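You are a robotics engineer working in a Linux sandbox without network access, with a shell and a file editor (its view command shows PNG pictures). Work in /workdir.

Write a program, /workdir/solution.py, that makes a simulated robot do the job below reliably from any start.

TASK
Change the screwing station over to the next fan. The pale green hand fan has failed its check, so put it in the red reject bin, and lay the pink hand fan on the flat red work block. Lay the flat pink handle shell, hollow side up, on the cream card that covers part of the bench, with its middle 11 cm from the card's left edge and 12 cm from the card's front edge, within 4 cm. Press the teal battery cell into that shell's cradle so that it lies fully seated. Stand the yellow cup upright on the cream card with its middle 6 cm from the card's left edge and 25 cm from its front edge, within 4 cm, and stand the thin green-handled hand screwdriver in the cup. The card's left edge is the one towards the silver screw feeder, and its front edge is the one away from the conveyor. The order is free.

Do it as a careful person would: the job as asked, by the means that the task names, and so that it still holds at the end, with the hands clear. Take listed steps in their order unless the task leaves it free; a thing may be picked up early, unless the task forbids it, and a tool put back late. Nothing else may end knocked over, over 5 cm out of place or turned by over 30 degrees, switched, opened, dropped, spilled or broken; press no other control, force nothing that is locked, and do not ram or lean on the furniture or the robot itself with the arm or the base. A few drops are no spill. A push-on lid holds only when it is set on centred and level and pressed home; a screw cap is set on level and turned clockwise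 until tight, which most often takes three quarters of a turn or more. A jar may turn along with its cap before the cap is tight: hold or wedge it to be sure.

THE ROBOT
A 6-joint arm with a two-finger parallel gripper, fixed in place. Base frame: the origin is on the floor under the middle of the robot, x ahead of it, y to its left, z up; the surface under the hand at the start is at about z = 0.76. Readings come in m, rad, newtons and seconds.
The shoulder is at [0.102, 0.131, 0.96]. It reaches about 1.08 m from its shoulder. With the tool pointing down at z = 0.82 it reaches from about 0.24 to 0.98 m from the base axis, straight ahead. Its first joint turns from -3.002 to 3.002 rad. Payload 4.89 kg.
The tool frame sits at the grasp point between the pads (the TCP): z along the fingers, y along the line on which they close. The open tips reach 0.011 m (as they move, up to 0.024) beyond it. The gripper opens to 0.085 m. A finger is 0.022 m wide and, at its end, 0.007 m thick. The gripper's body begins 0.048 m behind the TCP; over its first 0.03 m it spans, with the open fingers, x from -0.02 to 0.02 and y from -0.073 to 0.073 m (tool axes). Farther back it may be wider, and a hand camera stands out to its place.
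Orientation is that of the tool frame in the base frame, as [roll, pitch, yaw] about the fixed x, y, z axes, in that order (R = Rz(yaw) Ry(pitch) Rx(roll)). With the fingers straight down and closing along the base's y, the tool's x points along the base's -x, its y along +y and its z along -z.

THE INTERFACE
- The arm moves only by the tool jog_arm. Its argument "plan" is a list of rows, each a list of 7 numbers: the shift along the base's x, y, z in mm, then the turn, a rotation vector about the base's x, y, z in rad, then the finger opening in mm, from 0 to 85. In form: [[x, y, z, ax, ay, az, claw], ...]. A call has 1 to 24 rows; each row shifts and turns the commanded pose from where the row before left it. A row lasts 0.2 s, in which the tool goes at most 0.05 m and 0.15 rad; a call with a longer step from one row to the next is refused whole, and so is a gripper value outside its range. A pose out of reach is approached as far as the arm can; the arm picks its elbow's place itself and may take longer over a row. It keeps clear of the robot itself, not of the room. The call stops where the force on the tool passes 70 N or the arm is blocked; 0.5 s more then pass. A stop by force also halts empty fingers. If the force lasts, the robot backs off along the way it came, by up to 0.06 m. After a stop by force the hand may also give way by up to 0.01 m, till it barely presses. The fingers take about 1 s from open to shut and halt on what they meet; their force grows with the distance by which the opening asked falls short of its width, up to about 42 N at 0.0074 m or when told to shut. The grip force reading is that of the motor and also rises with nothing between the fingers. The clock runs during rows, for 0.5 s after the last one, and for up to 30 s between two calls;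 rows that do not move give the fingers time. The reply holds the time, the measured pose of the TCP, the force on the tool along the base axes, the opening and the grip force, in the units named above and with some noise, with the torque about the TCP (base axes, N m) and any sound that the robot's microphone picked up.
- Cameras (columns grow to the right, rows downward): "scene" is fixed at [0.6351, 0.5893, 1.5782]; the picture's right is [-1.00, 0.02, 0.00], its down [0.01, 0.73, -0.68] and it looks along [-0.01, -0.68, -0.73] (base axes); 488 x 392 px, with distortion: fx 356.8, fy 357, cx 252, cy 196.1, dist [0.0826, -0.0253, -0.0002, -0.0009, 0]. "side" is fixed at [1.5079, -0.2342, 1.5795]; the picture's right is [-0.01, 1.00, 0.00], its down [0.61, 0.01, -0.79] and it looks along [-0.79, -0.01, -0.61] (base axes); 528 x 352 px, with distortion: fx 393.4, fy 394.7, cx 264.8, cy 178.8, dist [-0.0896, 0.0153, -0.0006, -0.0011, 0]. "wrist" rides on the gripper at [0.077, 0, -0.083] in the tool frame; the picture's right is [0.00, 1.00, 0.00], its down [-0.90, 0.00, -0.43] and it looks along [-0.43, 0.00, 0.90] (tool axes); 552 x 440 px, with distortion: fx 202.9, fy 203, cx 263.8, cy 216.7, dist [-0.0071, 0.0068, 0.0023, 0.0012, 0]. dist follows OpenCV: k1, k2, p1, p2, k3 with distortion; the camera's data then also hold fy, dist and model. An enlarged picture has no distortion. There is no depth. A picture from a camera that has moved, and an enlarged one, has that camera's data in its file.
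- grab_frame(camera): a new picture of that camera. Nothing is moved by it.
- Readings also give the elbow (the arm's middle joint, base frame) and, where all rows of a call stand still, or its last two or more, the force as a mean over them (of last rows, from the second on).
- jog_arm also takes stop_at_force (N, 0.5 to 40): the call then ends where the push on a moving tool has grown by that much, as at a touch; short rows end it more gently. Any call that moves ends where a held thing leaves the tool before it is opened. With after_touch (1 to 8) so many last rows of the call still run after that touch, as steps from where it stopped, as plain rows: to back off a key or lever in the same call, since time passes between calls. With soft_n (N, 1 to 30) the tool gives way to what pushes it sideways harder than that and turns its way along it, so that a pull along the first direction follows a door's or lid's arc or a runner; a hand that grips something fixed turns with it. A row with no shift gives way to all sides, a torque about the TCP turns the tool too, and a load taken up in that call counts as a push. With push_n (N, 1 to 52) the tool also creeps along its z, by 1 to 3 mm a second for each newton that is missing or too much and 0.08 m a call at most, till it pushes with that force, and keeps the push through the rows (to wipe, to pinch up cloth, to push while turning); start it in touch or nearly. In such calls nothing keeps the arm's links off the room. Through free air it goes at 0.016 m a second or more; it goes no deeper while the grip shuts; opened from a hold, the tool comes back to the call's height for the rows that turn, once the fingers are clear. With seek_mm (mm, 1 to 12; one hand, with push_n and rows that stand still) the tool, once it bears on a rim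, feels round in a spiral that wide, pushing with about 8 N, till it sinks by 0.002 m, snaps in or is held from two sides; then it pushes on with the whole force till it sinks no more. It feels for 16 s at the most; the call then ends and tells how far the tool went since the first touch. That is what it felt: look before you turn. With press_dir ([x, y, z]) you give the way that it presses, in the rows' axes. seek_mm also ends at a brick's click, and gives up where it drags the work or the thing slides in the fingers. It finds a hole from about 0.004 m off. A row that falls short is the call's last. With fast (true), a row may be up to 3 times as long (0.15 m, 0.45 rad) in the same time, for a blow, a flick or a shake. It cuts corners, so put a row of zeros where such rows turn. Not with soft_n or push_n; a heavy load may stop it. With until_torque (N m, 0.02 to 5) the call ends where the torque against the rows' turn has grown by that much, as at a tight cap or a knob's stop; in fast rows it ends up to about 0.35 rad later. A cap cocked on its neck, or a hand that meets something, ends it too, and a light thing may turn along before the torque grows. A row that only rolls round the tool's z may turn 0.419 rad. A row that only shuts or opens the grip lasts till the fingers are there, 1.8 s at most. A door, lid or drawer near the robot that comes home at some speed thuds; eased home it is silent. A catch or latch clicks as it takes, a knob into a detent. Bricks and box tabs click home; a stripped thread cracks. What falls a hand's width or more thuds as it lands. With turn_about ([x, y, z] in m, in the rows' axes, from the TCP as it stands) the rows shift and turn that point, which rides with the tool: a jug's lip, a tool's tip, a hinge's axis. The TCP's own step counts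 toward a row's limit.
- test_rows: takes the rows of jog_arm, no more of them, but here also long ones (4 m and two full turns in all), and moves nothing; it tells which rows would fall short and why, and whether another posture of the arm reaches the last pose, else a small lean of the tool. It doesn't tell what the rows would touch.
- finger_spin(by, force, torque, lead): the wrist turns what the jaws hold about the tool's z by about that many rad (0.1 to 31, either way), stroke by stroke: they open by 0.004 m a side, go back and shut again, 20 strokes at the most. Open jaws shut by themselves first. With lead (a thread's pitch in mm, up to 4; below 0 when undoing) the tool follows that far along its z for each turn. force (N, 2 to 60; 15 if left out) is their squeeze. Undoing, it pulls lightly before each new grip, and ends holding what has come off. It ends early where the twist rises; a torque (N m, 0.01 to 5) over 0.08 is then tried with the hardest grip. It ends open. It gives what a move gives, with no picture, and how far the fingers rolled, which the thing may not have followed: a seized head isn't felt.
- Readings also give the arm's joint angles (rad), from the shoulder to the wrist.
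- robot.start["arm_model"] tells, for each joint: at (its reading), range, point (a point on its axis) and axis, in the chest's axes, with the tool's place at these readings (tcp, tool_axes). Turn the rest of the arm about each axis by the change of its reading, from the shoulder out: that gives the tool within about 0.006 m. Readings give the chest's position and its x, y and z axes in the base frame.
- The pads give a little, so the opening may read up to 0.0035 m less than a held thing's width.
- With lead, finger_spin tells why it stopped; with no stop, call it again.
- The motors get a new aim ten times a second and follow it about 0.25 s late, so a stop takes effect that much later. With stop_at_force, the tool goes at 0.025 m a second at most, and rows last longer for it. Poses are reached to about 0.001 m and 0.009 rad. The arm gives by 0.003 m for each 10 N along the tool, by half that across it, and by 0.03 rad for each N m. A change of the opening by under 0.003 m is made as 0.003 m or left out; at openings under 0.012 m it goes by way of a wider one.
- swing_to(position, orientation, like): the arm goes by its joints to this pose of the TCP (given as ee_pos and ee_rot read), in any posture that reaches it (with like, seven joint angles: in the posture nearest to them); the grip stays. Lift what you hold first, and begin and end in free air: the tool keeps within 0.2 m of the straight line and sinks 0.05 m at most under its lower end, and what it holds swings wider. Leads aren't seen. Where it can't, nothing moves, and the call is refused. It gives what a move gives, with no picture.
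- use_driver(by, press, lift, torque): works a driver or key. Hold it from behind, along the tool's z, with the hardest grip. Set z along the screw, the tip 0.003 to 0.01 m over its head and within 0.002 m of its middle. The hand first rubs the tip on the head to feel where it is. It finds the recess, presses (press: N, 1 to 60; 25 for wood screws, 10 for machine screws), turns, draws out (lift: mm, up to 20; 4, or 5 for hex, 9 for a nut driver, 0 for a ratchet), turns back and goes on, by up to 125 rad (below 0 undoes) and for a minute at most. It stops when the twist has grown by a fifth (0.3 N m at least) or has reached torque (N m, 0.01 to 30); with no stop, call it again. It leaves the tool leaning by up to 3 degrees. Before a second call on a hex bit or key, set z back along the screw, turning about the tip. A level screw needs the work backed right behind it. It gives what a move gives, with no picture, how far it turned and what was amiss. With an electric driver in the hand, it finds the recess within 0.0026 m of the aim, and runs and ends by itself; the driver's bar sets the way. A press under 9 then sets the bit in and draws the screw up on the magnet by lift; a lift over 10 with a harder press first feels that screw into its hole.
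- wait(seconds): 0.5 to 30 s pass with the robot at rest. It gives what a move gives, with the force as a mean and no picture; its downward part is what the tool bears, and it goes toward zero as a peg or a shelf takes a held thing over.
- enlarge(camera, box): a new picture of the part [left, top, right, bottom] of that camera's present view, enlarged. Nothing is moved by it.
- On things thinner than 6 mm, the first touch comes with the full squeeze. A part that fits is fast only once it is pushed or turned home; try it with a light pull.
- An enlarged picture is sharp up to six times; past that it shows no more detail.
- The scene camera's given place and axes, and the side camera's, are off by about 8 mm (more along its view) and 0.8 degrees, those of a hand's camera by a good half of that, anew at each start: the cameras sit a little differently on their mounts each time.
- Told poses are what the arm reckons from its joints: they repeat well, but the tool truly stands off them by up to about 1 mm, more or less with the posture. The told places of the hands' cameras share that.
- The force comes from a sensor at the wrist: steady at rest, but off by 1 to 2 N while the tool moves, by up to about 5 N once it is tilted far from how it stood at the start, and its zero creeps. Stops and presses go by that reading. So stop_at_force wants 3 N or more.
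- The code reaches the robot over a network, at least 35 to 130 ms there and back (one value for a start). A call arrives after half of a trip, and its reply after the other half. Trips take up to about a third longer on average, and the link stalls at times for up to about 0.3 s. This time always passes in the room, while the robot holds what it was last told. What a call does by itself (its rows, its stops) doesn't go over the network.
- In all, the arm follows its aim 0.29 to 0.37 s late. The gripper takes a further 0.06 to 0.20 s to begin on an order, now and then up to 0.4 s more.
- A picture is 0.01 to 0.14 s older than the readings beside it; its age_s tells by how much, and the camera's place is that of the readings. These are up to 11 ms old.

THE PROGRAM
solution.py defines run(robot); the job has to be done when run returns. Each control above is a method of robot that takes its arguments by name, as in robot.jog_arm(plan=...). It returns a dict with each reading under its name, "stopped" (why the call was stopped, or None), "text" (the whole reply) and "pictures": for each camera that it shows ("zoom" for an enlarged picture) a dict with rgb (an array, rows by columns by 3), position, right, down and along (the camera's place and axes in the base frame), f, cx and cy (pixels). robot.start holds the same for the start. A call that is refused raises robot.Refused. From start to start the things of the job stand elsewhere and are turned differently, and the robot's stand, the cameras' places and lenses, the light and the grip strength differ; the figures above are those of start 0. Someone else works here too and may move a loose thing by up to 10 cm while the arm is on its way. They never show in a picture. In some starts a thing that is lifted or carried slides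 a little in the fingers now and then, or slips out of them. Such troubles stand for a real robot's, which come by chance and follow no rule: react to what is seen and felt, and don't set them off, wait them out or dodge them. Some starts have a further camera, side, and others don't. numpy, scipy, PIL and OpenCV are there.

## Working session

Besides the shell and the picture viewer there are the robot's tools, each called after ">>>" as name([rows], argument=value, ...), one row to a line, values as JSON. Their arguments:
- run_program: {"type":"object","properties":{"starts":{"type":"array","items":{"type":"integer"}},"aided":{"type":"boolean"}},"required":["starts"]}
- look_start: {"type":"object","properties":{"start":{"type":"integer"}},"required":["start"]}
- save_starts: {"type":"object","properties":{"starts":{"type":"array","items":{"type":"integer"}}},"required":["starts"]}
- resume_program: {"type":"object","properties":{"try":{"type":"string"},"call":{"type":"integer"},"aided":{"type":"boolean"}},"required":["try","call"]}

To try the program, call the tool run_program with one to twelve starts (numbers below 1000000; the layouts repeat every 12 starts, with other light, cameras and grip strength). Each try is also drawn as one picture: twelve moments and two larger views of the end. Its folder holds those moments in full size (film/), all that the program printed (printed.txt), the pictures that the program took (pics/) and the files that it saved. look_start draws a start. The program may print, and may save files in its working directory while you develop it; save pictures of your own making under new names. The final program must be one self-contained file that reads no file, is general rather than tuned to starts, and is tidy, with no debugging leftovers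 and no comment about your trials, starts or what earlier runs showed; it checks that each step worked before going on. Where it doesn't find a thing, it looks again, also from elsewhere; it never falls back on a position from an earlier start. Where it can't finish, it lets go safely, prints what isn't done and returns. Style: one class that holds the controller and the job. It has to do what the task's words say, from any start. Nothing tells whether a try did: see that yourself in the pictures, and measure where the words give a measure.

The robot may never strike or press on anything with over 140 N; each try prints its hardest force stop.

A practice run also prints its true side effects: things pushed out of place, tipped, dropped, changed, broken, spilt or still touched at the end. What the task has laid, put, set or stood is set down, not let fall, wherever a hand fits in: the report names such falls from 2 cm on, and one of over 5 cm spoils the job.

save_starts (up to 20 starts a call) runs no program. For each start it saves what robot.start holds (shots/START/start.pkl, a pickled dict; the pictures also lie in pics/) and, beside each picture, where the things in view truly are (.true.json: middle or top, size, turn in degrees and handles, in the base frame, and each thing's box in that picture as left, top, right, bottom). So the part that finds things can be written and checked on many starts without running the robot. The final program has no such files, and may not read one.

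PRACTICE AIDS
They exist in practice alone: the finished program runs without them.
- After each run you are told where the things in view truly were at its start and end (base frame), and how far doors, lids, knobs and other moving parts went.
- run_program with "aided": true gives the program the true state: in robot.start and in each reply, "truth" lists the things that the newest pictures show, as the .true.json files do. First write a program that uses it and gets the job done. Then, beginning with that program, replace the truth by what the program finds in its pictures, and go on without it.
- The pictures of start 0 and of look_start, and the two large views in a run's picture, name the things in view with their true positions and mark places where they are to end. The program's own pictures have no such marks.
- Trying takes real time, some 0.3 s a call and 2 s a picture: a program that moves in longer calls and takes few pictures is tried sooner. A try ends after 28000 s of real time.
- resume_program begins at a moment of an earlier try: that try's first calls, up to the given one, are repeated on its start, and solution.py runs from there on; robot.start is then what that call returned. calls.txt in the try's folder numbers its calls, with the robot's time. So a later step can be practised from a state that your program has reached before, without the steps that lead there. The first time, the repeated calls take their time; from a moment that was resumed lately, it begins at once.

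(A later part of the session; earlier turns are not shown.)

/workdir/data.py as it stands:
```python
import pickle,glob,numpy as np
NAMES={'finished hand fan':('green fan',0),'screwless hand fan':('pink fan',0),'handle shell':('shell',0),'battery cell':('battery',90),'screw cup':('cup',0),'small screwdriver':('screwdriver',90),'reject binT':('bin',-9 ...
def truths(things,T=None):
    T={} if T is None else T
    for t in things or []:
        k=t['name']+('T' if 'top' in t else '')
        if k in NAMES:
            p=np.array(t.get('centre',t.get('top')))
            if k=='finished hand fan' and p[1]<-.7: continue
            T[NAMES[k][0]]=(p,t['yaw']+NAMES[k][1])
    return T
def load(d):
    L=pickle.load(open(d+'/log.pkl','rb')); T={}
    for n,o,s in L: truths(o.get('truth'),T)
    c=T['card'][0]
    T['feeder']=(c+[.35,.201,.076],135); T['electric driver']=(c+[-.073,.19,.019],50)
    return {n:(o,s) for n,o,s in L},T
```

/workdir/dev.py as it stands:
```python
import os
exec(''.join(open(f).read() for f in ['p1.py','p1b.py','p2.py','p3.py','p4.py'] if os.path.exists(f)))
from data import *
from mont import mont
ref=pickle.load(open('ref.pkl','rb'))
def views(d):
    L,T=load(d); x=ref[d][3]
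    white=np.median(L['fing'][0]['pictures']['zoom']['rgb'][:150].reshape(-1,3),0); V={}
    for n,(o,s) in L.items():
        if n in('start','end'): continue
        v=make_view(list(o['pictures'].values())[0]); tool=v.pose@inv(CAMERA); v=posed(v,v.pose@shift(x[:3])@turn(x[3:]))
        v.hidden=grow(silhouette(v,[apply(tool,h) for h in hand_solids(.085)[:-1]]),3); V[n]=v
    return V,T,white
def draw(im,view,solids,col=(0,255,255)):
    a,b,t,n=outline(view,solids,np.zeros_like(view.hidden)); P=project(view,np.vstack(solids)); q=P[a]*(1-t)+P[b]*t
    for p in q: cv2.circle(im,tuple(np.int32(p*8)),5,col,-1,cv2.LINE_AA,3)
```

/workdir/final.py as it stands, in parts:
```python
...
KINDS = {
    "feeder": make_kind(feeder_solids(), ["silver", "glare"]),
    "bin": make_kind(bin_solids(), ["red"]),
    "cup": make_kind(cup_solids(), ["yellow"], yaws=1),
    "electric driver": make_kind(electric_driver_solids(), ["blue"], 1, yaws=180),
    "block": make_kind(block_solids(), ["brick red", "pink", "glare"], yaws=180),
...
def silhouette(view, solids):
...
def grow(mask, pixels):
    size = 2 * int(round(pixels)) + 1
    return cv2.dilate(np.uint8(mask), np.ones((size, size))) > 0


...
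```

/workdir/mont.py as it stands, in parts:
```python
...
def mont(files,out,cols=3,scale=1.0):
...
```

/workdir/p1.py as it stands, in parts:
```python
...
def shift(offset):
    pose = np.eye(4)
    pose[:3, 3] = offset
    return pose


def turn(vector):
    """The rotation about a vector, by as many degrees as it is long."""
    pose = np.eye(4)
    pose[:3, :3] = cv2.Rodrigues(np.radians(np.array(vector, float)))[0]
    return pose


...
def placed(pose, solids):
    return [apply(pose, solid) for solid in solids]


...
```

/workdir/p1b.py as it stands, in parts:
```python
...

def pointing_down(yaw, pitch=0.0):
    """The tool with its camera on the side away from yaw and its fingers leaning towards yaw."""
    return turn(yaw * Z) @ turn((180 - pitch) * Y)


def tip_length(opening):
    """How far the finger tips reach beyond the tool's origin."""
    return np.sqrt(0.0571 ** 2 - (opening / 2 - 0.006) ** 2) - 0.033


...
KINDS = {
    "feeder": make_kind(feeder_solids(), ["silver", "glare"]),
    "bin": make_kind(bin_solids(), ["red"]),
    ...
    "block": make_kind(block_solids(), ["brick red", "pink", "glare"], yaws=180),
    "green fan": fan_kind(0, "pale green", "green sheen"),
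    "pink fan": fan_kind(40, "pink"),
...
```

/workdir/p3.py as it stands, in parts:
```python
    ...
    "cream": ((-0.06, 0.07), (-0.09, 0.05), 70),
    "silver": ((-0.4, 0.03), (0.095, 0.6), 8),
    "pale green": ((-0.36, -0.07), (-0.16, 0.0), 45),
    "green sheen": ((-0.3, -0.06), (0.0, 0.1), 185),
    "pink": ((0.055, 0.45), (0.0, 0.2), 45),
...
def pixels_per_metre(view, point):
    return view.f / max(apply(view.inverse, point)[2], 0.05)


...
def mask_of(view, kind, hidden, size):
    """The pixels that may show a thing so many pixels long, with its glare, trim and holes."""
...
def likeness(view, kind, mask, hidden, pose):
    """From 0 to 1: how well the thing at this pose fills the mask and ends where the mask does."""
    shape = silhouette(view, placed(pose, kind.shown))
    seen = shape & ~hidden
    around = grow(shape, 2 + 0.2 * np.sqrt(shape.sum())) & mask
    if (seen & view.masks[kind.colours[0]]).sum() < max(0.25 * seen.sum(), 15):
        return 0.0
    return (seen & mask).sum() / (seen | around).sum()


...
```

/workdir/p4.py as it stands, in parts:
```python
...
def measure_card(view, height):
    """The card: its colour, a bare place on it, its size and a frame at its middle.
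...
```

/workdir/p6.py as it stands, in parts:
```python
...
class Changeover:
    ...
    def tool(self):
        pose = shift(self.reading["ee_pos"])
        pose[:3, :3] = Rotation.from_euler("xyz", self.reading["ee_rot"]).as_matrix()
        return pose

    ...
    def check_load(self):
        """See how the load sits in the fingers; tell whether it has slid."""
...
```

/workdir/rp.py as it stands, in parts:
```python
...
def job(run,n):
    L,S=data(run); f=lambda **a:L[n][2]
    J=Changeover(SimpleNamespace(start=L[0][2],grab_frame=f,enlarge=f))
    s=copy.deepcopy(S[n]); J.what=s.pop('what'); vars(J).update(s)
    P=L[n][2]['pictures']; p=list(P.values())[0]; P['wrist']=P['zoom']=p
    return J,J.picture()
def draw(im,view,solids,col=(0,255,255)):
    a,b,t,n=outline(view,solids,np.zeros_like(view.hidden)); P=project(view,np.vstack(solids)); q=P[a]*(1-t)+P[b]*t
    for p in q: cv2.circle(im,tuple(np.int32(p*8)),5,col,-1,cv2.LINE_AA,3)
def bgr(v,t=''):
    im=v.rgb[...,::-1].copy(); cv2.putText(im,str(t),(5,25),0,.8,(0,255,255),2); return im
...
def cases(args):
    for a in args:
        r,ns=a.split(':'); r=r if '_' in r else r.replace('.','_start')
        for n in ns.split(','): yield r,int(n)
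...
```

View /workdir/v/a.png

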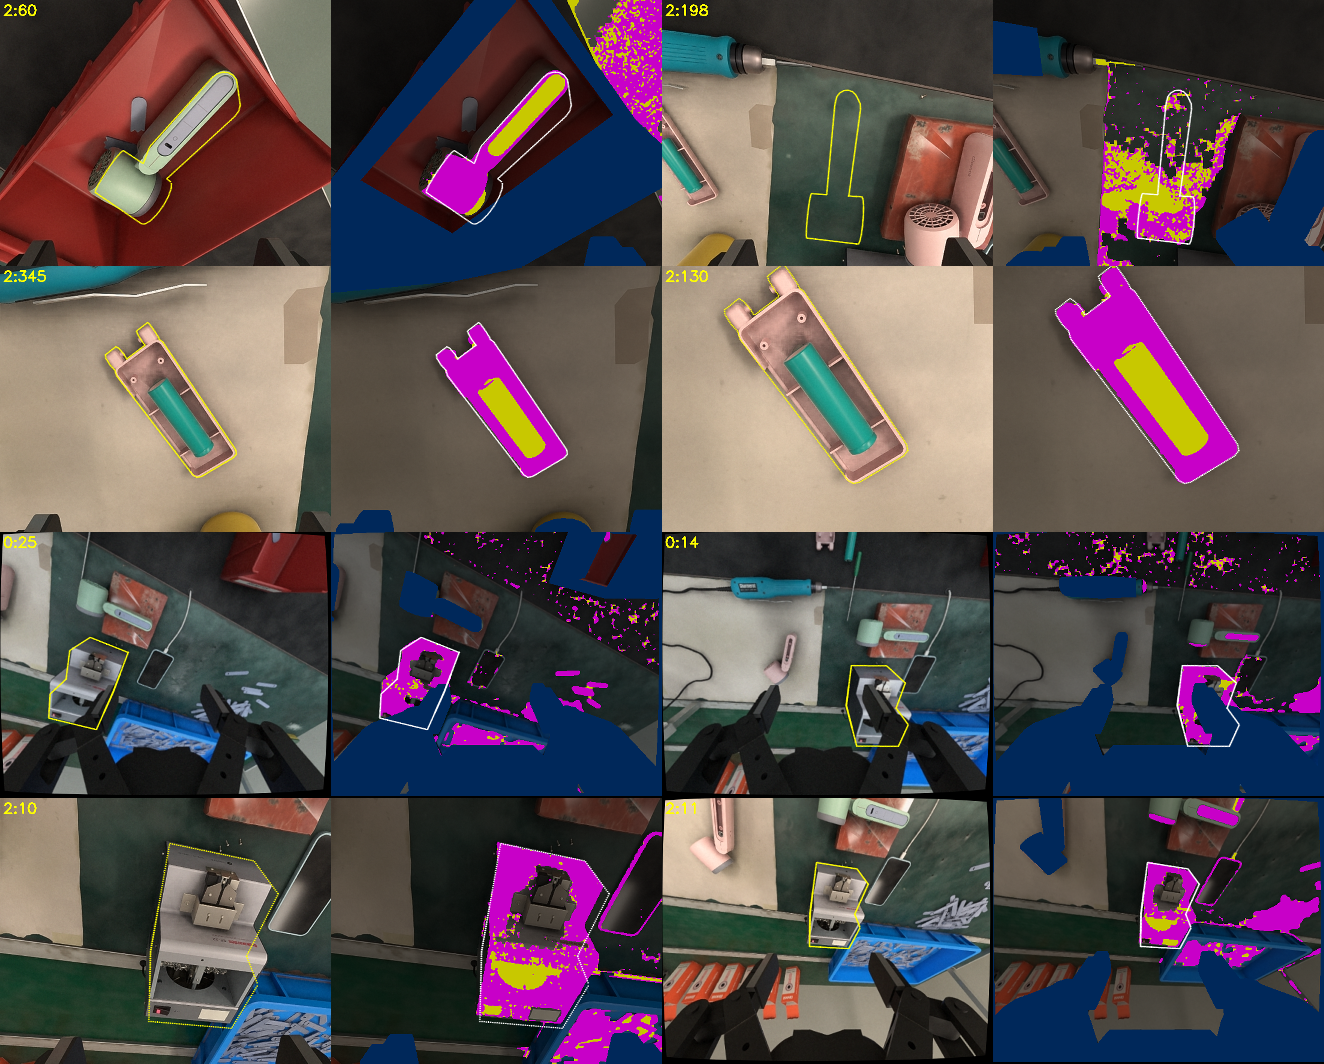

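```bash
cd /workdir && awk '$1>=148 && $1<=196' runs/007_start2/notes.txt | grep -v '  see ' | cut -c1-200; cat runs/007_start2/printed.txt | tail -8 | cut -c1-250
```

```text
148  319.0   SEE screwdriver True (0.7167 -0.2759 0.7602 y-45.8 p-0 t0) 0.91 d1.6
148  319.0 is_done screwdriver False
148  319.0 pick screwdriver
148  319.0   plan screwdriver grip (0.6751 -0.2333 0.7864 y134.2 p10 t170) 1.9 put (0.8209 -0.5551 0.8999 y-15.8 p-57 t123) thing (0.8218 -0.5554 0.8349 y164.2 p67 t67) 0.1s
149  322.3    jog 8  [0.675, -0.2337, 0.8566] F [-0.2, -1.0, -0.1] g 85.0 0.0851 0.0  
150  322.3   SEE screwdriver True (0.7173 -0.2757 0.7602 y-45.2 p-0 t0) 0.88 d0.7
150  322.3   plan screwdriver grip (0.6753 -0.2335 0.7864 y134.8 p10 t170) 1.7 put (0.8209 -0.5551 0.8999 y-15.8 p-57 t123) thing (0.8218 -0.5554 0.8349 y164.2 p67 t67) 0.0s
151  325.8    jog 5  [0.6753, -0.2329, 0.816] F [-0.4, -0.6, -0.4] g 24.0 0.0243 0.1  
152  326.7    jog 1  [0.6753, -0.2329, 0.8159] F [-0.2, -0.9, 0.1] g 24.0 0.0243 0.0  
153  328.9    jog 7 {'stop_at_force': 4.5} [0.676, -0.2337, 0.7868] F [-0.5, -0.2, 0.1] g 24.0 0.0243 0.1  
154  330.2    jog 1  [0.6759, -0.2339, 0.788] F [-0.9, -0.6, 3.0] g 0.0 0.0097 32.8  
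155  331.6    jog 4  [0.6753, -0.2334, 0.8203] F [-0.3, 0.4, -0.6] g 0.0 0.0 24.4 stopped in row 4: the held thing left the tool; the commanded pose is now the measured one 
155  331.6    truth screwdriver [0.714, -0.279, 0.764] -136.0
155  331.6 TROUBLE RuntimeError: the screwdriver slipped out of the fingers
156  333.4    jog 5  [0.6755, -0.2335, 0.8602] F [-0.5, 0.5, -0.5] g 0.0 0.0 24.7  
156  333.4 locate screwdriver
157  335.9    jog 9  [0.675, -0.2336, 1.0405] F [0.7, 0.2, -1.2] g 85.0 0.0851 0.1  
159  339.3    jog 7  [0.6765, -0.2376, 0.9122] F [0.2, 0.2, 0.1] g 85.0 0.0851 0.1  
160  339.3   SEE screwdriver True (0.7146 -0.2770 0.7602 y-45.5 p-0 t0) 0.89 d0.8
160  339.3 is_done screwdriver False
160  339.3 pick screwdriver
160  339.3   plan screwdriver grip (0.6729 -0.2346 0.7864 y134.5 p10 t170) 1.9 put (0.8209 -0.5551 0.8999 y-15.8 p-57 t123) thing (0.8218 -0.5554 0.8349 y164.2 p67 t67) 0.0s
161  342.4    jog 7  [0.6724, -0.234, 0.8561] F [-1.1, -0.5, -0.6] g 85.0 0.0851 0.1  
162  342.4   SEE screwdriver True (0.7144 -0.2774 0.7602 y-45.4 p-0 t0) 0.89 d0.5
162  342.4   plan screwdriver grip (0.6726 -0.2350 0.7864 y134.6 p10 t170) 1.7 put (0.8209 -0.5551 0.8999 y-15.8 p-57 t123) thing (0.8218 -0.5554 0.8349 y164.2 p67 t67) 0.0s
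163  345.8    jog 5  [0.6729, -0.2355, 0.8168] F [-0.5, 0.0, -0.6] g 24.0 0.0236 0.0  
164  346.7    jog 1  [0.6728, -0.2355, 0.8168] F [-0.6, -0.3, -0.4] g 24.0 0.0236 0.1  
165  348.8    jog 7 {'stop_at_force': 4.5} [0.6727, -0.2351, 0.7859] F [-0.2, -1.0, 0.5] g 24.0 0.0236 0.1  
166  350.3    jog 1  [0.6726, -0.2352, 0.7873] F [-1.6, -0.6, 2.1] g 0.0 0.0097 32.3  
166  350.3    truth screwdriver [0.712, -0.28, 0.765] -138.0
167  352.6    jog 7  [0.6727, -0.2351, 0.8705] F [-0.8, 0.0, -1.3] g 0.0 0.0 26.8 stopped in row 7: the held thing left the tool; the commanded pose is now the measured one 
167  352.6 HEARD thud
167  352.6    truth screwdriver [0.711, -0.291, 0.764] -139.0
167  352.6 TROUBLE RuntimeError: the screwdriver slipped out of the fingers
168  354.3    jog 5  [0.6721, -0.2345, 0.9106] F [-0.2, 0.1, -0.7] g 0.0 0.0 26.7  
168  354.3 locate screwdriver
169  356.7    jog 8  [0.6729, -0.2352, 1.0401] F [0.0, -0.1, -0.7] g 85.0 0.0851 0.1  
171  360.5    jog 7  [0.6756, -0.2485, 0.9127] F [0.2, -0.6, -0.6] g 85.0 0.0851 0.0  
172  360.5   SEE screwdriver True (0.7116 -0.2890 0.7602 y-48.0 p-0 t0) 0.91 d1.2
172  360.5 is_done screwdriver False
172  360.5 pick screwdriver
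172  360.5   plan screwdriver grip (0.6718 -0.2448 0.7864 y132.0 p10 t170) 1.9 put (0.8209 -0.5551 0.8999 y-15.8 p-57 t123) thing (0.8218 -0.5554 0.8349 y164.2 p67 t67) 0.0s
173  363.9    jog 8  [0.6718, -0.2446, 0.8566] F [-0.2, -0.1, 0.3] g 85.0 0.0851 0.1  
174  363.9   SEE screwdriver True (0.7121 -0.2893 0.7602 y-47.9 p-0 t0) 0.90 d0.6
174  363.9   plan screwdriver grip (0.6722 -0.2452 0.7864 y132.1 p10 t170) 1.7 put (0.8209 -0.5551 0.8999 y-15.8 p-57 t123) thing (0.8218 -0.5554 0.8349 y164.2 p67 t67) 0.0s
175  367.4    jog 5  [0.6719, -0.245, 0.8159] F [-0.8, -0.2, 0.7] g 24.0 0.0236 0.1  
176  368.3    jog 1  [0.6718, -0.245, 0.8158] F [-0.8, 0.2, 0.5] g 24.0 0.0236 0.0  
177  370.4    jog 7 {'stop_at_force': 4.5} [0.672, -0.2452, 0.7861] F [-0.6, -0.6, 0.1] g 24.0 0.0236 0.0  
178  371.7    jog 1  [0.672, -0.2452, 0.7876] F [-1.2, 0.3, 3.5] g 0.0 0.0091 32.7  
178  371.7    truth screwdriver [0.71, -0.292, 0.765] -139.0
179  374.0    jog 8  [0.6722, -0.2452, 0.881] F [0.0, 0.0, -0.4] g 0.0 0.0091 32.6  
179  374.0    truth screwdriver [0.711, -0.291, 0.858] -139.0
179  374.0 put
179  374.0   plan screwdriver grip (0.6722 -0.2452 0.8810 y132.5 p10 t170) 1.7 put (0.8209 -0.5551 0.8999 y-15.8 p-57 t123) thing (0.8218 -0.5554 0.8349 y164.2 p67 t67) 0.0s
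180  379.7    jog 24  [0.7798, -0.4695, 1.0327] F [-1.5, 1.4, -1.2] g 0.0 0.0091 32.9  
180  379.7    truth screwdriver [0.761, -0.499, 0.979] 131.0
181  383.0    jog 13  [0.8213, -0.5551, 1.0812] F [-3.3, 1.9, -0.4] g 0.0 0.0091 32.5  
181  383.0    truth screwdriver [0.819, -0.554, 1.018] 114.0
182  383.0   SEE cup True (0.8005 -0.5494 0.7607 y-15.9 p-0 t0) 0.98 kept
182  383.0   plan screwdriver grip (0.8213 -0.5551 1.0812 y-16.4 p-57 t123) 1.7 put (0.8209 -0.5551 0.8999 y-15.8 p-57 t123) thing (0.8218 -0.5554 0.8349 y164.2 p67 t67) 0.0s
183  385.3    jog 6  [0.8211, -0.555, 1.02] F [-2.8, 2.4, 0.2] g 0.0 0.0091 32.7  
183  385.3    truth screwdriver [0.819, -0.554, 0.957] 114.0
184  385.3   load screwdriver True [-10.5  -0.   15.3] 21.2
184  385.3   plan screwdriver grip (0.8211 -0.5550 1.0200 y-15.7 p-57 t123) 1.7 put (0.8204 -0.5549 0.9184 y-15.9 p-36 t144) thing (0.8218 -0.5554 0.8349 y164.2 p67 t67) 0.0s
185  387.8    jog 8  [0.8195, -0.555, 1.0396] F [-0.9, 1.0, -1.3] g 0.0 0.0091 32.7  
185  387.8    truth screwdriver [0.795, -0.548, 0.981] 107.0
186  387.8   load screwdriver True [-8.2  0.  10.4] 10.3
186  387.8   plan screwdriver grip (0.8195 -0.5550 1.0396 y-15.8 p-36 t144) 1.7 put (0.8232 -0.5557 0.9314 y-15.9 p-26 t154) thing (0.8218 -0.5554 0.8349 y164.2 p67 t67) 0.0s
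187  389.7    jog 5  [0.8239, -0.5561, 1.0511] F [-1.6, 1.0, -0.6] g 0.0 0.0091 32.7  
187  389.7    truth screwdriver [0.79, -0.546, 0.998] 101.0
188  389.7   load screwdriver False [-0.  0.  0.] 0.0
189  397.6    jog 21 {'stop_at_force': 4.5} [0.8228, -0.5549, 0.9249] F [-0.7, 0.2, 0.4] g 0.0 0.0087 32.5 stopped in row 18: the force on the tool changed by as much as was asked; the commanded pose 
189  397.6    truth screwdriver [0.786, -0.546, 0.875] 93.0
189  397.6 let_go
190  398.9    jog 1  [0.8229, -0.5551, 0.9254] F [-1.0, 0.5, -0.2] g 24.0 0.0236 0.0  
190  398.9    truth screwdriver [0.782, -0.541, 0.862] 74.0
191  400.6    jog 5  [0.8228, -0.5554, 0.9655] F [-1.0, 0.4, -0.8] g 24.0 0.0236 0.0  
191  400.6 screwdriver_stands
192  406.2    jog 24  [0.8128, -0.4875, 1.0184] F [-0.8, -0.6, -0.2] g 85.0 0.0851 0.0  
193  408.7    jog 9  [0.8105, -0.4726, 1.0278] F [-0.1, -0.5, -0.9] g 85.0 0.0851 0.1  
195  411.1    jog 8  [0.7307, -0.5814, 1.0275] F [-0.6, 0.0, 0.4] g 85.0 0.0851 0.0  
196  411.1 is_done screwdriver True
196  411.1 locate green fan
641 1635.6 TROUBLE RuntimeError: the shell is nowhere to be seen
677 1731.0 TROUBLE RuntimeError: the shell is nowhere to be seen
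717 1828.8 TROUBLE RuntimeError: the screwdriver is nowhere to be seen
746 1911.1 TROUBLE RuntimeError: the screwdriver is nowhere to be seen
Not done: the green fan is not in its place (bin): the green fan is nowhere to be seen.
Not done: the shell is not in its place (card): the shell is nowhere to be seen.
Not done: the battery is not in its place (shell): the shell is nowhere to be seen.
752 1924.3 end cpu 362
```

```bash
cd /workdir && awk '$1>=40 && $1<=84' runs/007_start2/notes.txt | grep -v '  see ' | grep -v plan | cut -c1-150
```

```text
 40  102.5   SEE green fan True (0.8810 -0.2469 0.7902 y-134.1 p-0 t0) 0.69 d0.2
 40  102.5 is_done green fan False
 40  102.5 pick green fan
 41  108.4    jog 17  [0.9062, -0.2213, 0.8997] F [0.5, -0.6, 0.6] g 85.0 0.0851 0.1  
 42  108.4   SEE green fan True (0.8831 -0.2467 0.7902 y-135.5 p-0 t0) 0.80 d2.1
 43  112.5    jog 5  [0.9082, -0.2221, 0.8603] F [0.6, 0.0, 0.2] g 38.0 0.038 0.0  
 44  113.5    jog 1  [0.9081, -0.2221, 0.8602] F [0.3, 0.3, 0.1] g 38.0 0.038 0.0  
 45  115.6    jog 7 {'stop_at_force': 4.5} [0.9087, -0.2218, 0.8294] F [0.9, -0.5, 0.2] g 38.0 0.038 0.1  
 46  116.9    jog 1  [0.9087, -0.2217, 0.8296] F [0.6, -0.6, 0.1] g 12.0 0.0239 32.4  
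 47  118.4    jog 4  [0.9089, -0.2215, 0.8589] F [0.0, -0.1, -1.6] g 12.0 0.0239 32.7  
 47  118.4    truth green fan [0.883, -0.248, 0.839] -135.0
 47  118.4 put
 48  124.1    jog 24  [0.9492, 0.2679, 0.9796] F [-0.8, 0.5, -1.3] g 12.0 0.0239 32.8  
 48  124.1    truth green fan [0.979, 0.249, 0.954] -39.0
 49  125.6    jog 4  [0.9517, 0.3001, 0.9658] F [-0.6, 0.1, -1.6] g 12.0 0.0239 33.0  
 49  125.6    truth green fan [0.984, 0.284, 0.942] -33.0
 50  125.6   SEE bin True (1.0091 0.2464 0.7602 y143.7 p-0 t0) 0.82 kept
 51  127.7    jog 4  [0.9525, 0.3004, 0.9648] F [-1.7, -0.4, -1.2] g 12.0 0.0239 32.7  
 51  127.7    truth green fan [0.985, 0.285, 0.941] -33.0
 52  127.7   load green fan True [3.4 0.  9.2] -2.7
 53  129.5    jog 4  [0.9583, 0.2939, 0.9735] F [-0.1, 0.8, -1.6] g 12.0 0.0239 32.6  
 53  129.5    truth green fan [0.991, 0.277, 0.951] -34.0
 54  129.5   load green fan False [ 0. -0. -0.] 0.0
 55  138.4    jog 21 {'stop_at_force': 4.5} [0.958, 0.2948, 0.8345] F [-0.6, 0.7, 0.5] g 12.0 0.0239 32.6 stopped in row 21: the force on the tool cha
 55  138.4    truth green fan [0.989, 0.277, 0.81] -35.0
 55  138.4 let_go
 56  139.7    jog 1  [0.9583, 0.2939, 0.8345] F [-0.3, 0.4, -0.9] g 38.0 0.0384 0.0  
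 56  139.7    truth green fan [0.982, 0.281, 0.787] -31.0
 57  142.1    jog 8  [0.958, 0.2935, 0.9343] F [-0.6, 1.1, -0.1] g 38.0 0.0384 0.0  
 57  142.1 locate green fan
 58  148.4    jog 24  [0.9681, 0.2503, 0.9578] F [-0.5, 0.9, -1.0] g 85.0 0.0847 0.1  
 59  149.7    jog 3  [0.9688, 0.248, 0.9581] F [-1.7, 0.5, -0.5] g 85.0 0.0847 0.1  
 60  149.7   SEE green fan False (0.9902 0.2824 0.7820 y-35.0 p8 t13) 0.00 kept
 62  154.3    jog 7  [0.911, 0.2797, 1.0365] F [0.2, 0.4, -0.4] g 85.0 0.0847 0.0  
 64  157.7    jog 7  [0.971, 0.2574, 0.9563] F [-1.1, -0.1, -0.3] g 85.0 0.0847 0.0  
 65  157.7   SEE green fan True (0.9964 0.2875 0.7602 y-29.9 p-0 t0) 0.65 kept
 65  157.7 is_done green fan True
 65  157.7 locate pink fan
 66  164.1    jog 24  [0.7446, -0.4729, 0.9629] F [-0.6, -0.5, -0.5] g 85.0 0.0847 0.0  
 67  166.0    jog 6  [0.7179, -0.5598, 0.9639] F [0.2, 0.2, 0.3] g 85.0 0.0847 0.1  
 68  166.0   SEE pink fan True (0.7213 -0.5200 0.7635 y-56.1 p-3 t3) 0.94 d1.3
 68  166.0 is_done pink fan False
 68  166.0 pick pink fan
 69  169.0    jog 7  [0.7136, -0.5075, 0.8719] F [-0.1, 0.5, 0.0] g 85.0 0.0847 0.1  
 70  169.0   SEE pink fan True (0.7222 -0.5192 0.7635 y-56.3 p-3 t3) 0.93 d1.2
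 71  172.0    jog 5  [0.7142, -0.5063, 0.8329] F [0.1, -0.3, -0.1] g 38.0 0.0376 0.1  
 72  173.0    jog 1  [0.7143, -0.5064, 0.8328] F [0.3, -0.5, 0.1] g 38.0 0.0376 0.0  
 73  175.1    jog 7 {'stop_at_force': 4.5} [0.7144, -0.5066, 0.8021] F [0.2, 0.2, 0.4] g 38.0 0.0376 0.1  
 74  176.6    jog 1  [0.7144, -0.5066, 0.8022] F [0.1, 0.5, 0.5] g 12.0 0.0239 33.1  
 75  178.1    jog 4  [0.7136, -0.5066, 0.8374] F [0.0, 0.5, -2.2] g 12.0 0.0239 32.9  
 75  178.1    truth pink fan [0.721, -0.519, 0.819] -56.0
 75  178.1 put
 76  182.7    jog 19  [0.9114, -0.2583, 0.8922] F [-1.0, -0.1, -1.7] g 12.0 0.0239 33.2  
 76  182.7    truth pink fan [0.922, -0.269, 0.876] -42.0
 77  182.7   SEE block True (0.8844 -0.2466 0.7602 y48.2 p-0 t0) 0.93 d1.4
 78  185.4    jog 7  [0.866, -0.2196, 0.8584] F [-0.2, -0.3, -1.8] g 12.0 0.0239 32.6  
 78  185.4    truth pink fan [0.877, -0.231, 0.842] -42.0
 79  185.4   load pink fan False [0. 0. 0.] 0.0
 80  187.9    jog 21 {'stop_at_force': 4.5} [0.8655, -0.219, 0.8371] F [-0.3, -0.1, -1.1] g 12.0 0.0239 33.1 stopped in row 9: the force on the tool c
 80  187.9    truth pink fan [0.876, -0.23, 0.821] -42.0
 80  187.9 let_go
 81  189.2    jog 1  [0.8655, -0.219, 0.8372] F [-0.5, -0.1, 0.1] g 38.0 0.0384 0.1  
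 81  189.2    truth pink fan [0.879, -0.23, 0.812] -36.0
 82  190.9    jog 5  [0.8656, -0.2189, 0.877] F [0.3, 0.3, 0.0] g 38.0 0.0384 0.1  
 82  190.9 locate pink fan
 83  193.1    jog 7  [0.8823, -0.2694, 0.9639] F [-0.5, 0.3, -0.4] g 85.0 0.0847 0.0  
 84  193.1   SEE pink fan True (0.8736 -0.2297 0.7902 y-47.3 p-0 t0) 0.68 d8.5
 84  193.1 is_done pink fan True
 84  193.1 locate shell
```

```bash
cd /workdir && export OMP_NUM_THREADS=1 && python - <<'E'
import re
s=open('dev.py').read()
s=s.replace("    return V,T,white\n","    return V,T,measure_card(V['cardw'],.76).white\n")
open('dev.py','w').write(s)
s=open('p3.py').read()
s=s.replace("around = grow(shape, 2 + 0.2 * np.sqrt(shape.sum())) & mask\n","around = grow(shape, 2 + 0.2 * np.sqrt(shape.sum())) & mask & ~hidden\n")
open('p3.py','w').write(s)
E
cat > c1.py <<'E'
from dev import *
def tints(v,w):
    sm=cv2.GaussianBlur(np.float32(v.rgb),(0,0),.8)*np.float32(w[1]/w); r,g,b=np.log(cv2.split(sm+4)); return np.dstack([r-g,b-g,sm.max(2)])
f=lambda a:' r %5.2f %5.2f %5.2f b %5.2f %5.2f %5.2f v %3.0f %3.0f %3.0f |'%tuple(np.percentile(a,[5,50,95],axis=0).T.ravel()) if len(a) else ' none'
for d in sorted(ref):
    V,T,w=views(d); v=V['greenhi']; t=tints(v,w)
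    P=lambda k,z:shift([*T[k][0][:2],z])@turn(T[k][1]*Z)
    fan=silhouette(v,placed(P('green fan',.79),KINDS['green fan'].shown[1:])); 
    c=T['card'][0]; L=np.array([.7071,.7071,0]); B=np.array([.7071,-.7071,0])
    tab=silhouette(v,[np.array([c+a*L+b*B for a in(.24,.31) for b in(-.1,.03)]),np.array([c+a*L+b*B for a in(.58,.7) for b in(-.18,0)])])
    fe=silhouette(v,placed(P('feeder',.76),KINDS['feeder'].shown))
    print(d[14:],w.round(),f(t[~grow(~fan,3)&~v.hidden]),f(t[tab&~v.hidden&~grow(fan,4)]),f(t[~grow(~fe,4)&~v.hidden&(t[...,2]>70)]))
E
python c1.py
```

```text
0 [177. 175. 165.]  r -0.24 -0.21 -0.06 b -0.06 -0.04  0.11 v 125 176 192 |  r -0.31 -0.24 -0.16 b  0.01  0.03  0.05 v  59  77 107 |  r -0.07 -0.04  0.21 b -0.00  0.11  0.14 v  77 112 192 |
25 [209. 205. 198.]  r -0.23 -0.22 -0.06 b -0.06 -0.04  0.12 v 158 218 239 |  r -0.32 -0.24  0.59 b  0.00  0.03  0.04 v  71  88 124 |  r -0.07 -0.04  0.19 b  0.00  0.11  0.13 v  90 139 233 |
26 [192. 186. 169.]  r -0.22 -0.21 -0.06 b -0.06 -0.04  0.12 v 142 198 224 |  r -0.36 -0.26 -0.20 b -0.00  0.01  0.03 v  64  83 134 |  r -0.06 -0.03  0.19 b  0.00  0.10  0.12 v  88 134 214 |
27 [173. 165. 158.]  r -0.23 -0.22 -0.06 b -0.07 -0.04  0.12 v 123 181 204 |  r -0.34 -0.25 -0.21 b  0.01  0.02  0.04 v  56  74 114 |  r -0.06 -0.04  0.16 b  0.01  0.11  0.13 v  80 120 201 |
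28 [202. 202. 199.]  r -0.23 -0.21 -0.06 b -0.06 -0.04  0.11 v 158 217 236 |  r -0.31 -0.24 -0.17 b  0.02  0.03  0.04 v  73  96 136 |  r -0.07 -0.04  0.15 b  0.00  0.11  0.14 v  89 139 234 |
29 [198. 195. 182.]  r -0.22 -0.19 -0.06 b -0.07 -0.03  0.11 v 169 234 255 |  r -0.35 -0.23 -0.18 b -0.01  0.02  0.04 v  75 103 161 |  r -0.06 -0.03  0.14 b  0.00  0.10  0.13 v  99 154 256 |
30 [206. 204. 200.]  r -0.24 -0.20 -0.06 b -0.06 -0.03  0.11 v 162 226 244 |  r -0.30 -0.24 -0.18 b  0.01  0.03  0.05 v  80 101 145 |  r -0.07 -0.04  0.21 b  0.00  0.11  0.14 v  90 142 245 |
31 [200. 188. 172.]  r -0.23 -0.22 -0.06 b -0.06 -0.04  0.12 v 156 211 237 |  r -0.32 -0.24 -0.19 b  0.01  0.02  0.04 v  69  88 134 |  r -0.07 -0.04  0.15 b  0.01  0.11  0.14 v  90 141 233 |
32 [171. 175. 166.]  r -0.25 -0.22 -0.06 b -0.06 -0.04  0.11 v 129 187 205 |  r -0.32 -0.24 -0.16 b  0.01  0.03  0.05 v  62  83 116 |  r -0.09 -0.04  0.15 b  0.01  0.12  0.15 v  79 118 209 |
33 [208. 195. 180.]  r -0.23 -0.20 -0.05 b -0.07 -0.04  0.10 v 137 200 215 |  r -0.28 -0.21 -0.12 b -0.00  0.01  0.04 v  69  90 129 |  r -0.06 -0.03  0.22 b -0.02  0.11  0.14 v  79 124 216 |
34 [212. 213. 215.]  r -0.23 -0.18 -0.05 b -0.06 -0.03  0.10 v 159 226 244 |  r -0.29 -0.22 -0.13 b  0.01  0.03  0.05 v  84 110 154 |  r -0.07 -0.03  0.21 b  0.00  0.10  0.14 v  87 144 249 |
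35 [200. 205. 209.]  r -0.23 -0.18 -0.07 b -0.05 -0.03  0.10 v 181 237 253 |  r -0.34 -0.25 -0.15 b  0.01  0.03  0.05 v  73  97 128 |  r -0.08 -0.03  0.09 b  0.00  0.11  0.15 v 103 161 247 |
```

```bash
cd /workdir && export OMP_NUM_THREADS=1 && cat > rt.py <<'E'
"rt.py run:n x,y x,y ... (pixels at scale given first)"
from rp import *
(r,n),=cases([sys.argv[1]]); J,v=job(r,n); w=J.card.white; k=float(sys.argv[2])
sm=cv2.GaussianBlur(np.float32(v.rgb),(0,0),1.2)*np.float32(w[1]/w); R,G,B=np.log(cv2.split(sm+4))
for a in sys.argv[3:]:
    x,y=[int(float(q)/k) for q in a.split(',')]; print(a,'r %.2f b %.2f v %.0f'%(R[y,x]-G[y,x],B[y,x]-G[y,x],sm[y,x].max()),end=' | ')
print()
E
python rt.py 007.2:60 .6 175,105 170,103 165,118 195,82 150,140 128,188 100,170 120,158 195,115; python rt.py 007.2:198 .6 150,200 170,170 130,230 220,210; python rt.py 007.2:10 .6 222,110 205,105 225,85 215,185 190,185 255,130; python rt.py 007.0:25 .6 95,125 95,140 85,165 110,140 90,115 200,30
```

```text
175,105 r 0.33 b -0.08 v 79 | 170,103 r 0.60 b -0.09 v 68 | 165,118 r 0.24 b -0.03 v 79 | 195,82 r 0.34 b -0.07 v 72 | 150,140 r 0.16 b -0.05 v 80 | 128,188 r -0.16 b -0.03 v 211 | 100,170 r 0.12 b -0.07 v 64 | 120,158 r -0.14 b -0.08 v 113 | 195,115 r -0.07 b 0.17 v 213 | 
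150,200 r -0.38 b -0.01 v 61 | 170,170 r -0.28 b -0.00 v 84 | 130,230 r -0.38 b -0.03 v 61 | 220,210 r -0.35 b -0.08 v 29 | 
222,110 r 0.01 b 0.01 v 132 | 205,105 r 0.13 b -0.16 v 29 | 225,85 r -0.02 b 0.03 v 106 | 215,185 r -0.09 b 0.12 v 52 | 190,185 r 0.02 b -0.03 v 17 | 255,130 r -0.21 b 0.05 v 66 | 
95,125 r 0.10 b -0.04 v 73 | 95,140 r -0.00 b 0.01 v 124 | 85,165 r -0.05 b 0.10 v 177 | 110,140 r -0.03 b 0.07 v 134 | 90,115 r -0.06 b 0.13 v 85 | 200,30 r -0.03 b 0.08 v 42 | 
```

```bash
cd /workdir && export OMP_NUM_THREADS=1 && python - <<'E'
s=open('p3.py').read()
s=s.replace('''    "silver": ((-0.4, 0.03), (0.095, 0.6), 8),
    "pale green": ((-0.36, -0.07), (-0.16, 0.0), 45),
''','''    "silver": ((-0.14, 0.03), (0.075, 0.6), 8),
    "steel": ((-0.12, 0.25), (-0.25, 0.075), 0),
    "pale green": ((-0.36, -0.07), (-0.16, 0.0), 100),
    "green shade": ((-0.3, 0.1), (-0.2, -0.025), 45),
''')
open('p3.py','w').write(s)
s=open('p1b.py').read()
s=s.replace('["silver", "glare"]','["silver", "steel", "glare"]').replace('"pale green", "green sheen"','"pale green", "green shade", "green sheen"')
a=s.index('def pointing_down'); b=s.index('def tip_length'); s=s[:a]+s[b:]
s=s.replace('\n\n\n\ndef','\n\n\ndef')
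open('p1b.py','w').write(s)
E
cat > rl.py <<'E'
"rl.py run:n,.. : check_load"
from rp import *
ims=[]
for r,n in cases(sys.argv[1:]):
    J,v=job(r,n); g=J.grip; kind=KINDS[g.name]; h=g.held
    m=mask_of(v,kind,np.zeros_like(v.hidden),kind.length*pixels_per_metre(v,v.tool[:3,3]))
    res=J.check_load(); d=g.held@inv(h); print(r,n,g.name,res,(1000*d[:3,3]).round(1),round(np.degrees(np.arctan2(d[0,2],d[0,0])),1),getattr(J,'dbg',''))
    im=v.rgb[...,::-1]//2; im[m]=(0,200,200); im[m&v.masks[kind.colours[0]]]=(200,0,200); im[v.hidden]=im[v.hidden]//2+np.uint8([70,30,0]); raw=bgr(v,'%s:%d'%(r[9:],n))
    draw(raw,v,placed(v.tool@h,kind.body.solids),(0,0,255)); draw(raw,v,placed(v.tool@g.held,kind.body.solids)); ims+=[raw,im]
mont(ims,'v/a.png',4 if len(ims)<17 else 6,.6 if len(ims)<17 else .45)
E
python rl.py 007.2:52,79,95,113,141,184 007.0:51,340
```

```text
007_start2 52 green fan True [3.9 0.  7.8] -3.8 
007_start2 79 pink fan False [0. 0. 0.] 0.0 
007_start2 95 shell False [0. 0. 0.] 0.0 
007_start2 113 battery True [-5.7  0.   7. ] -0.4 
007_start2 141 cup False [ 0. -0.  0.] -0.0 
007_start2 184 screwdriver True [-10.5  -0.   15.3] 21.2 
007_start0 51 green fan True [-0.1  0.   2.7] -2.8 
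007_start0 340 screwdriver True [-6.1  0.   9.1] -0.0 
```

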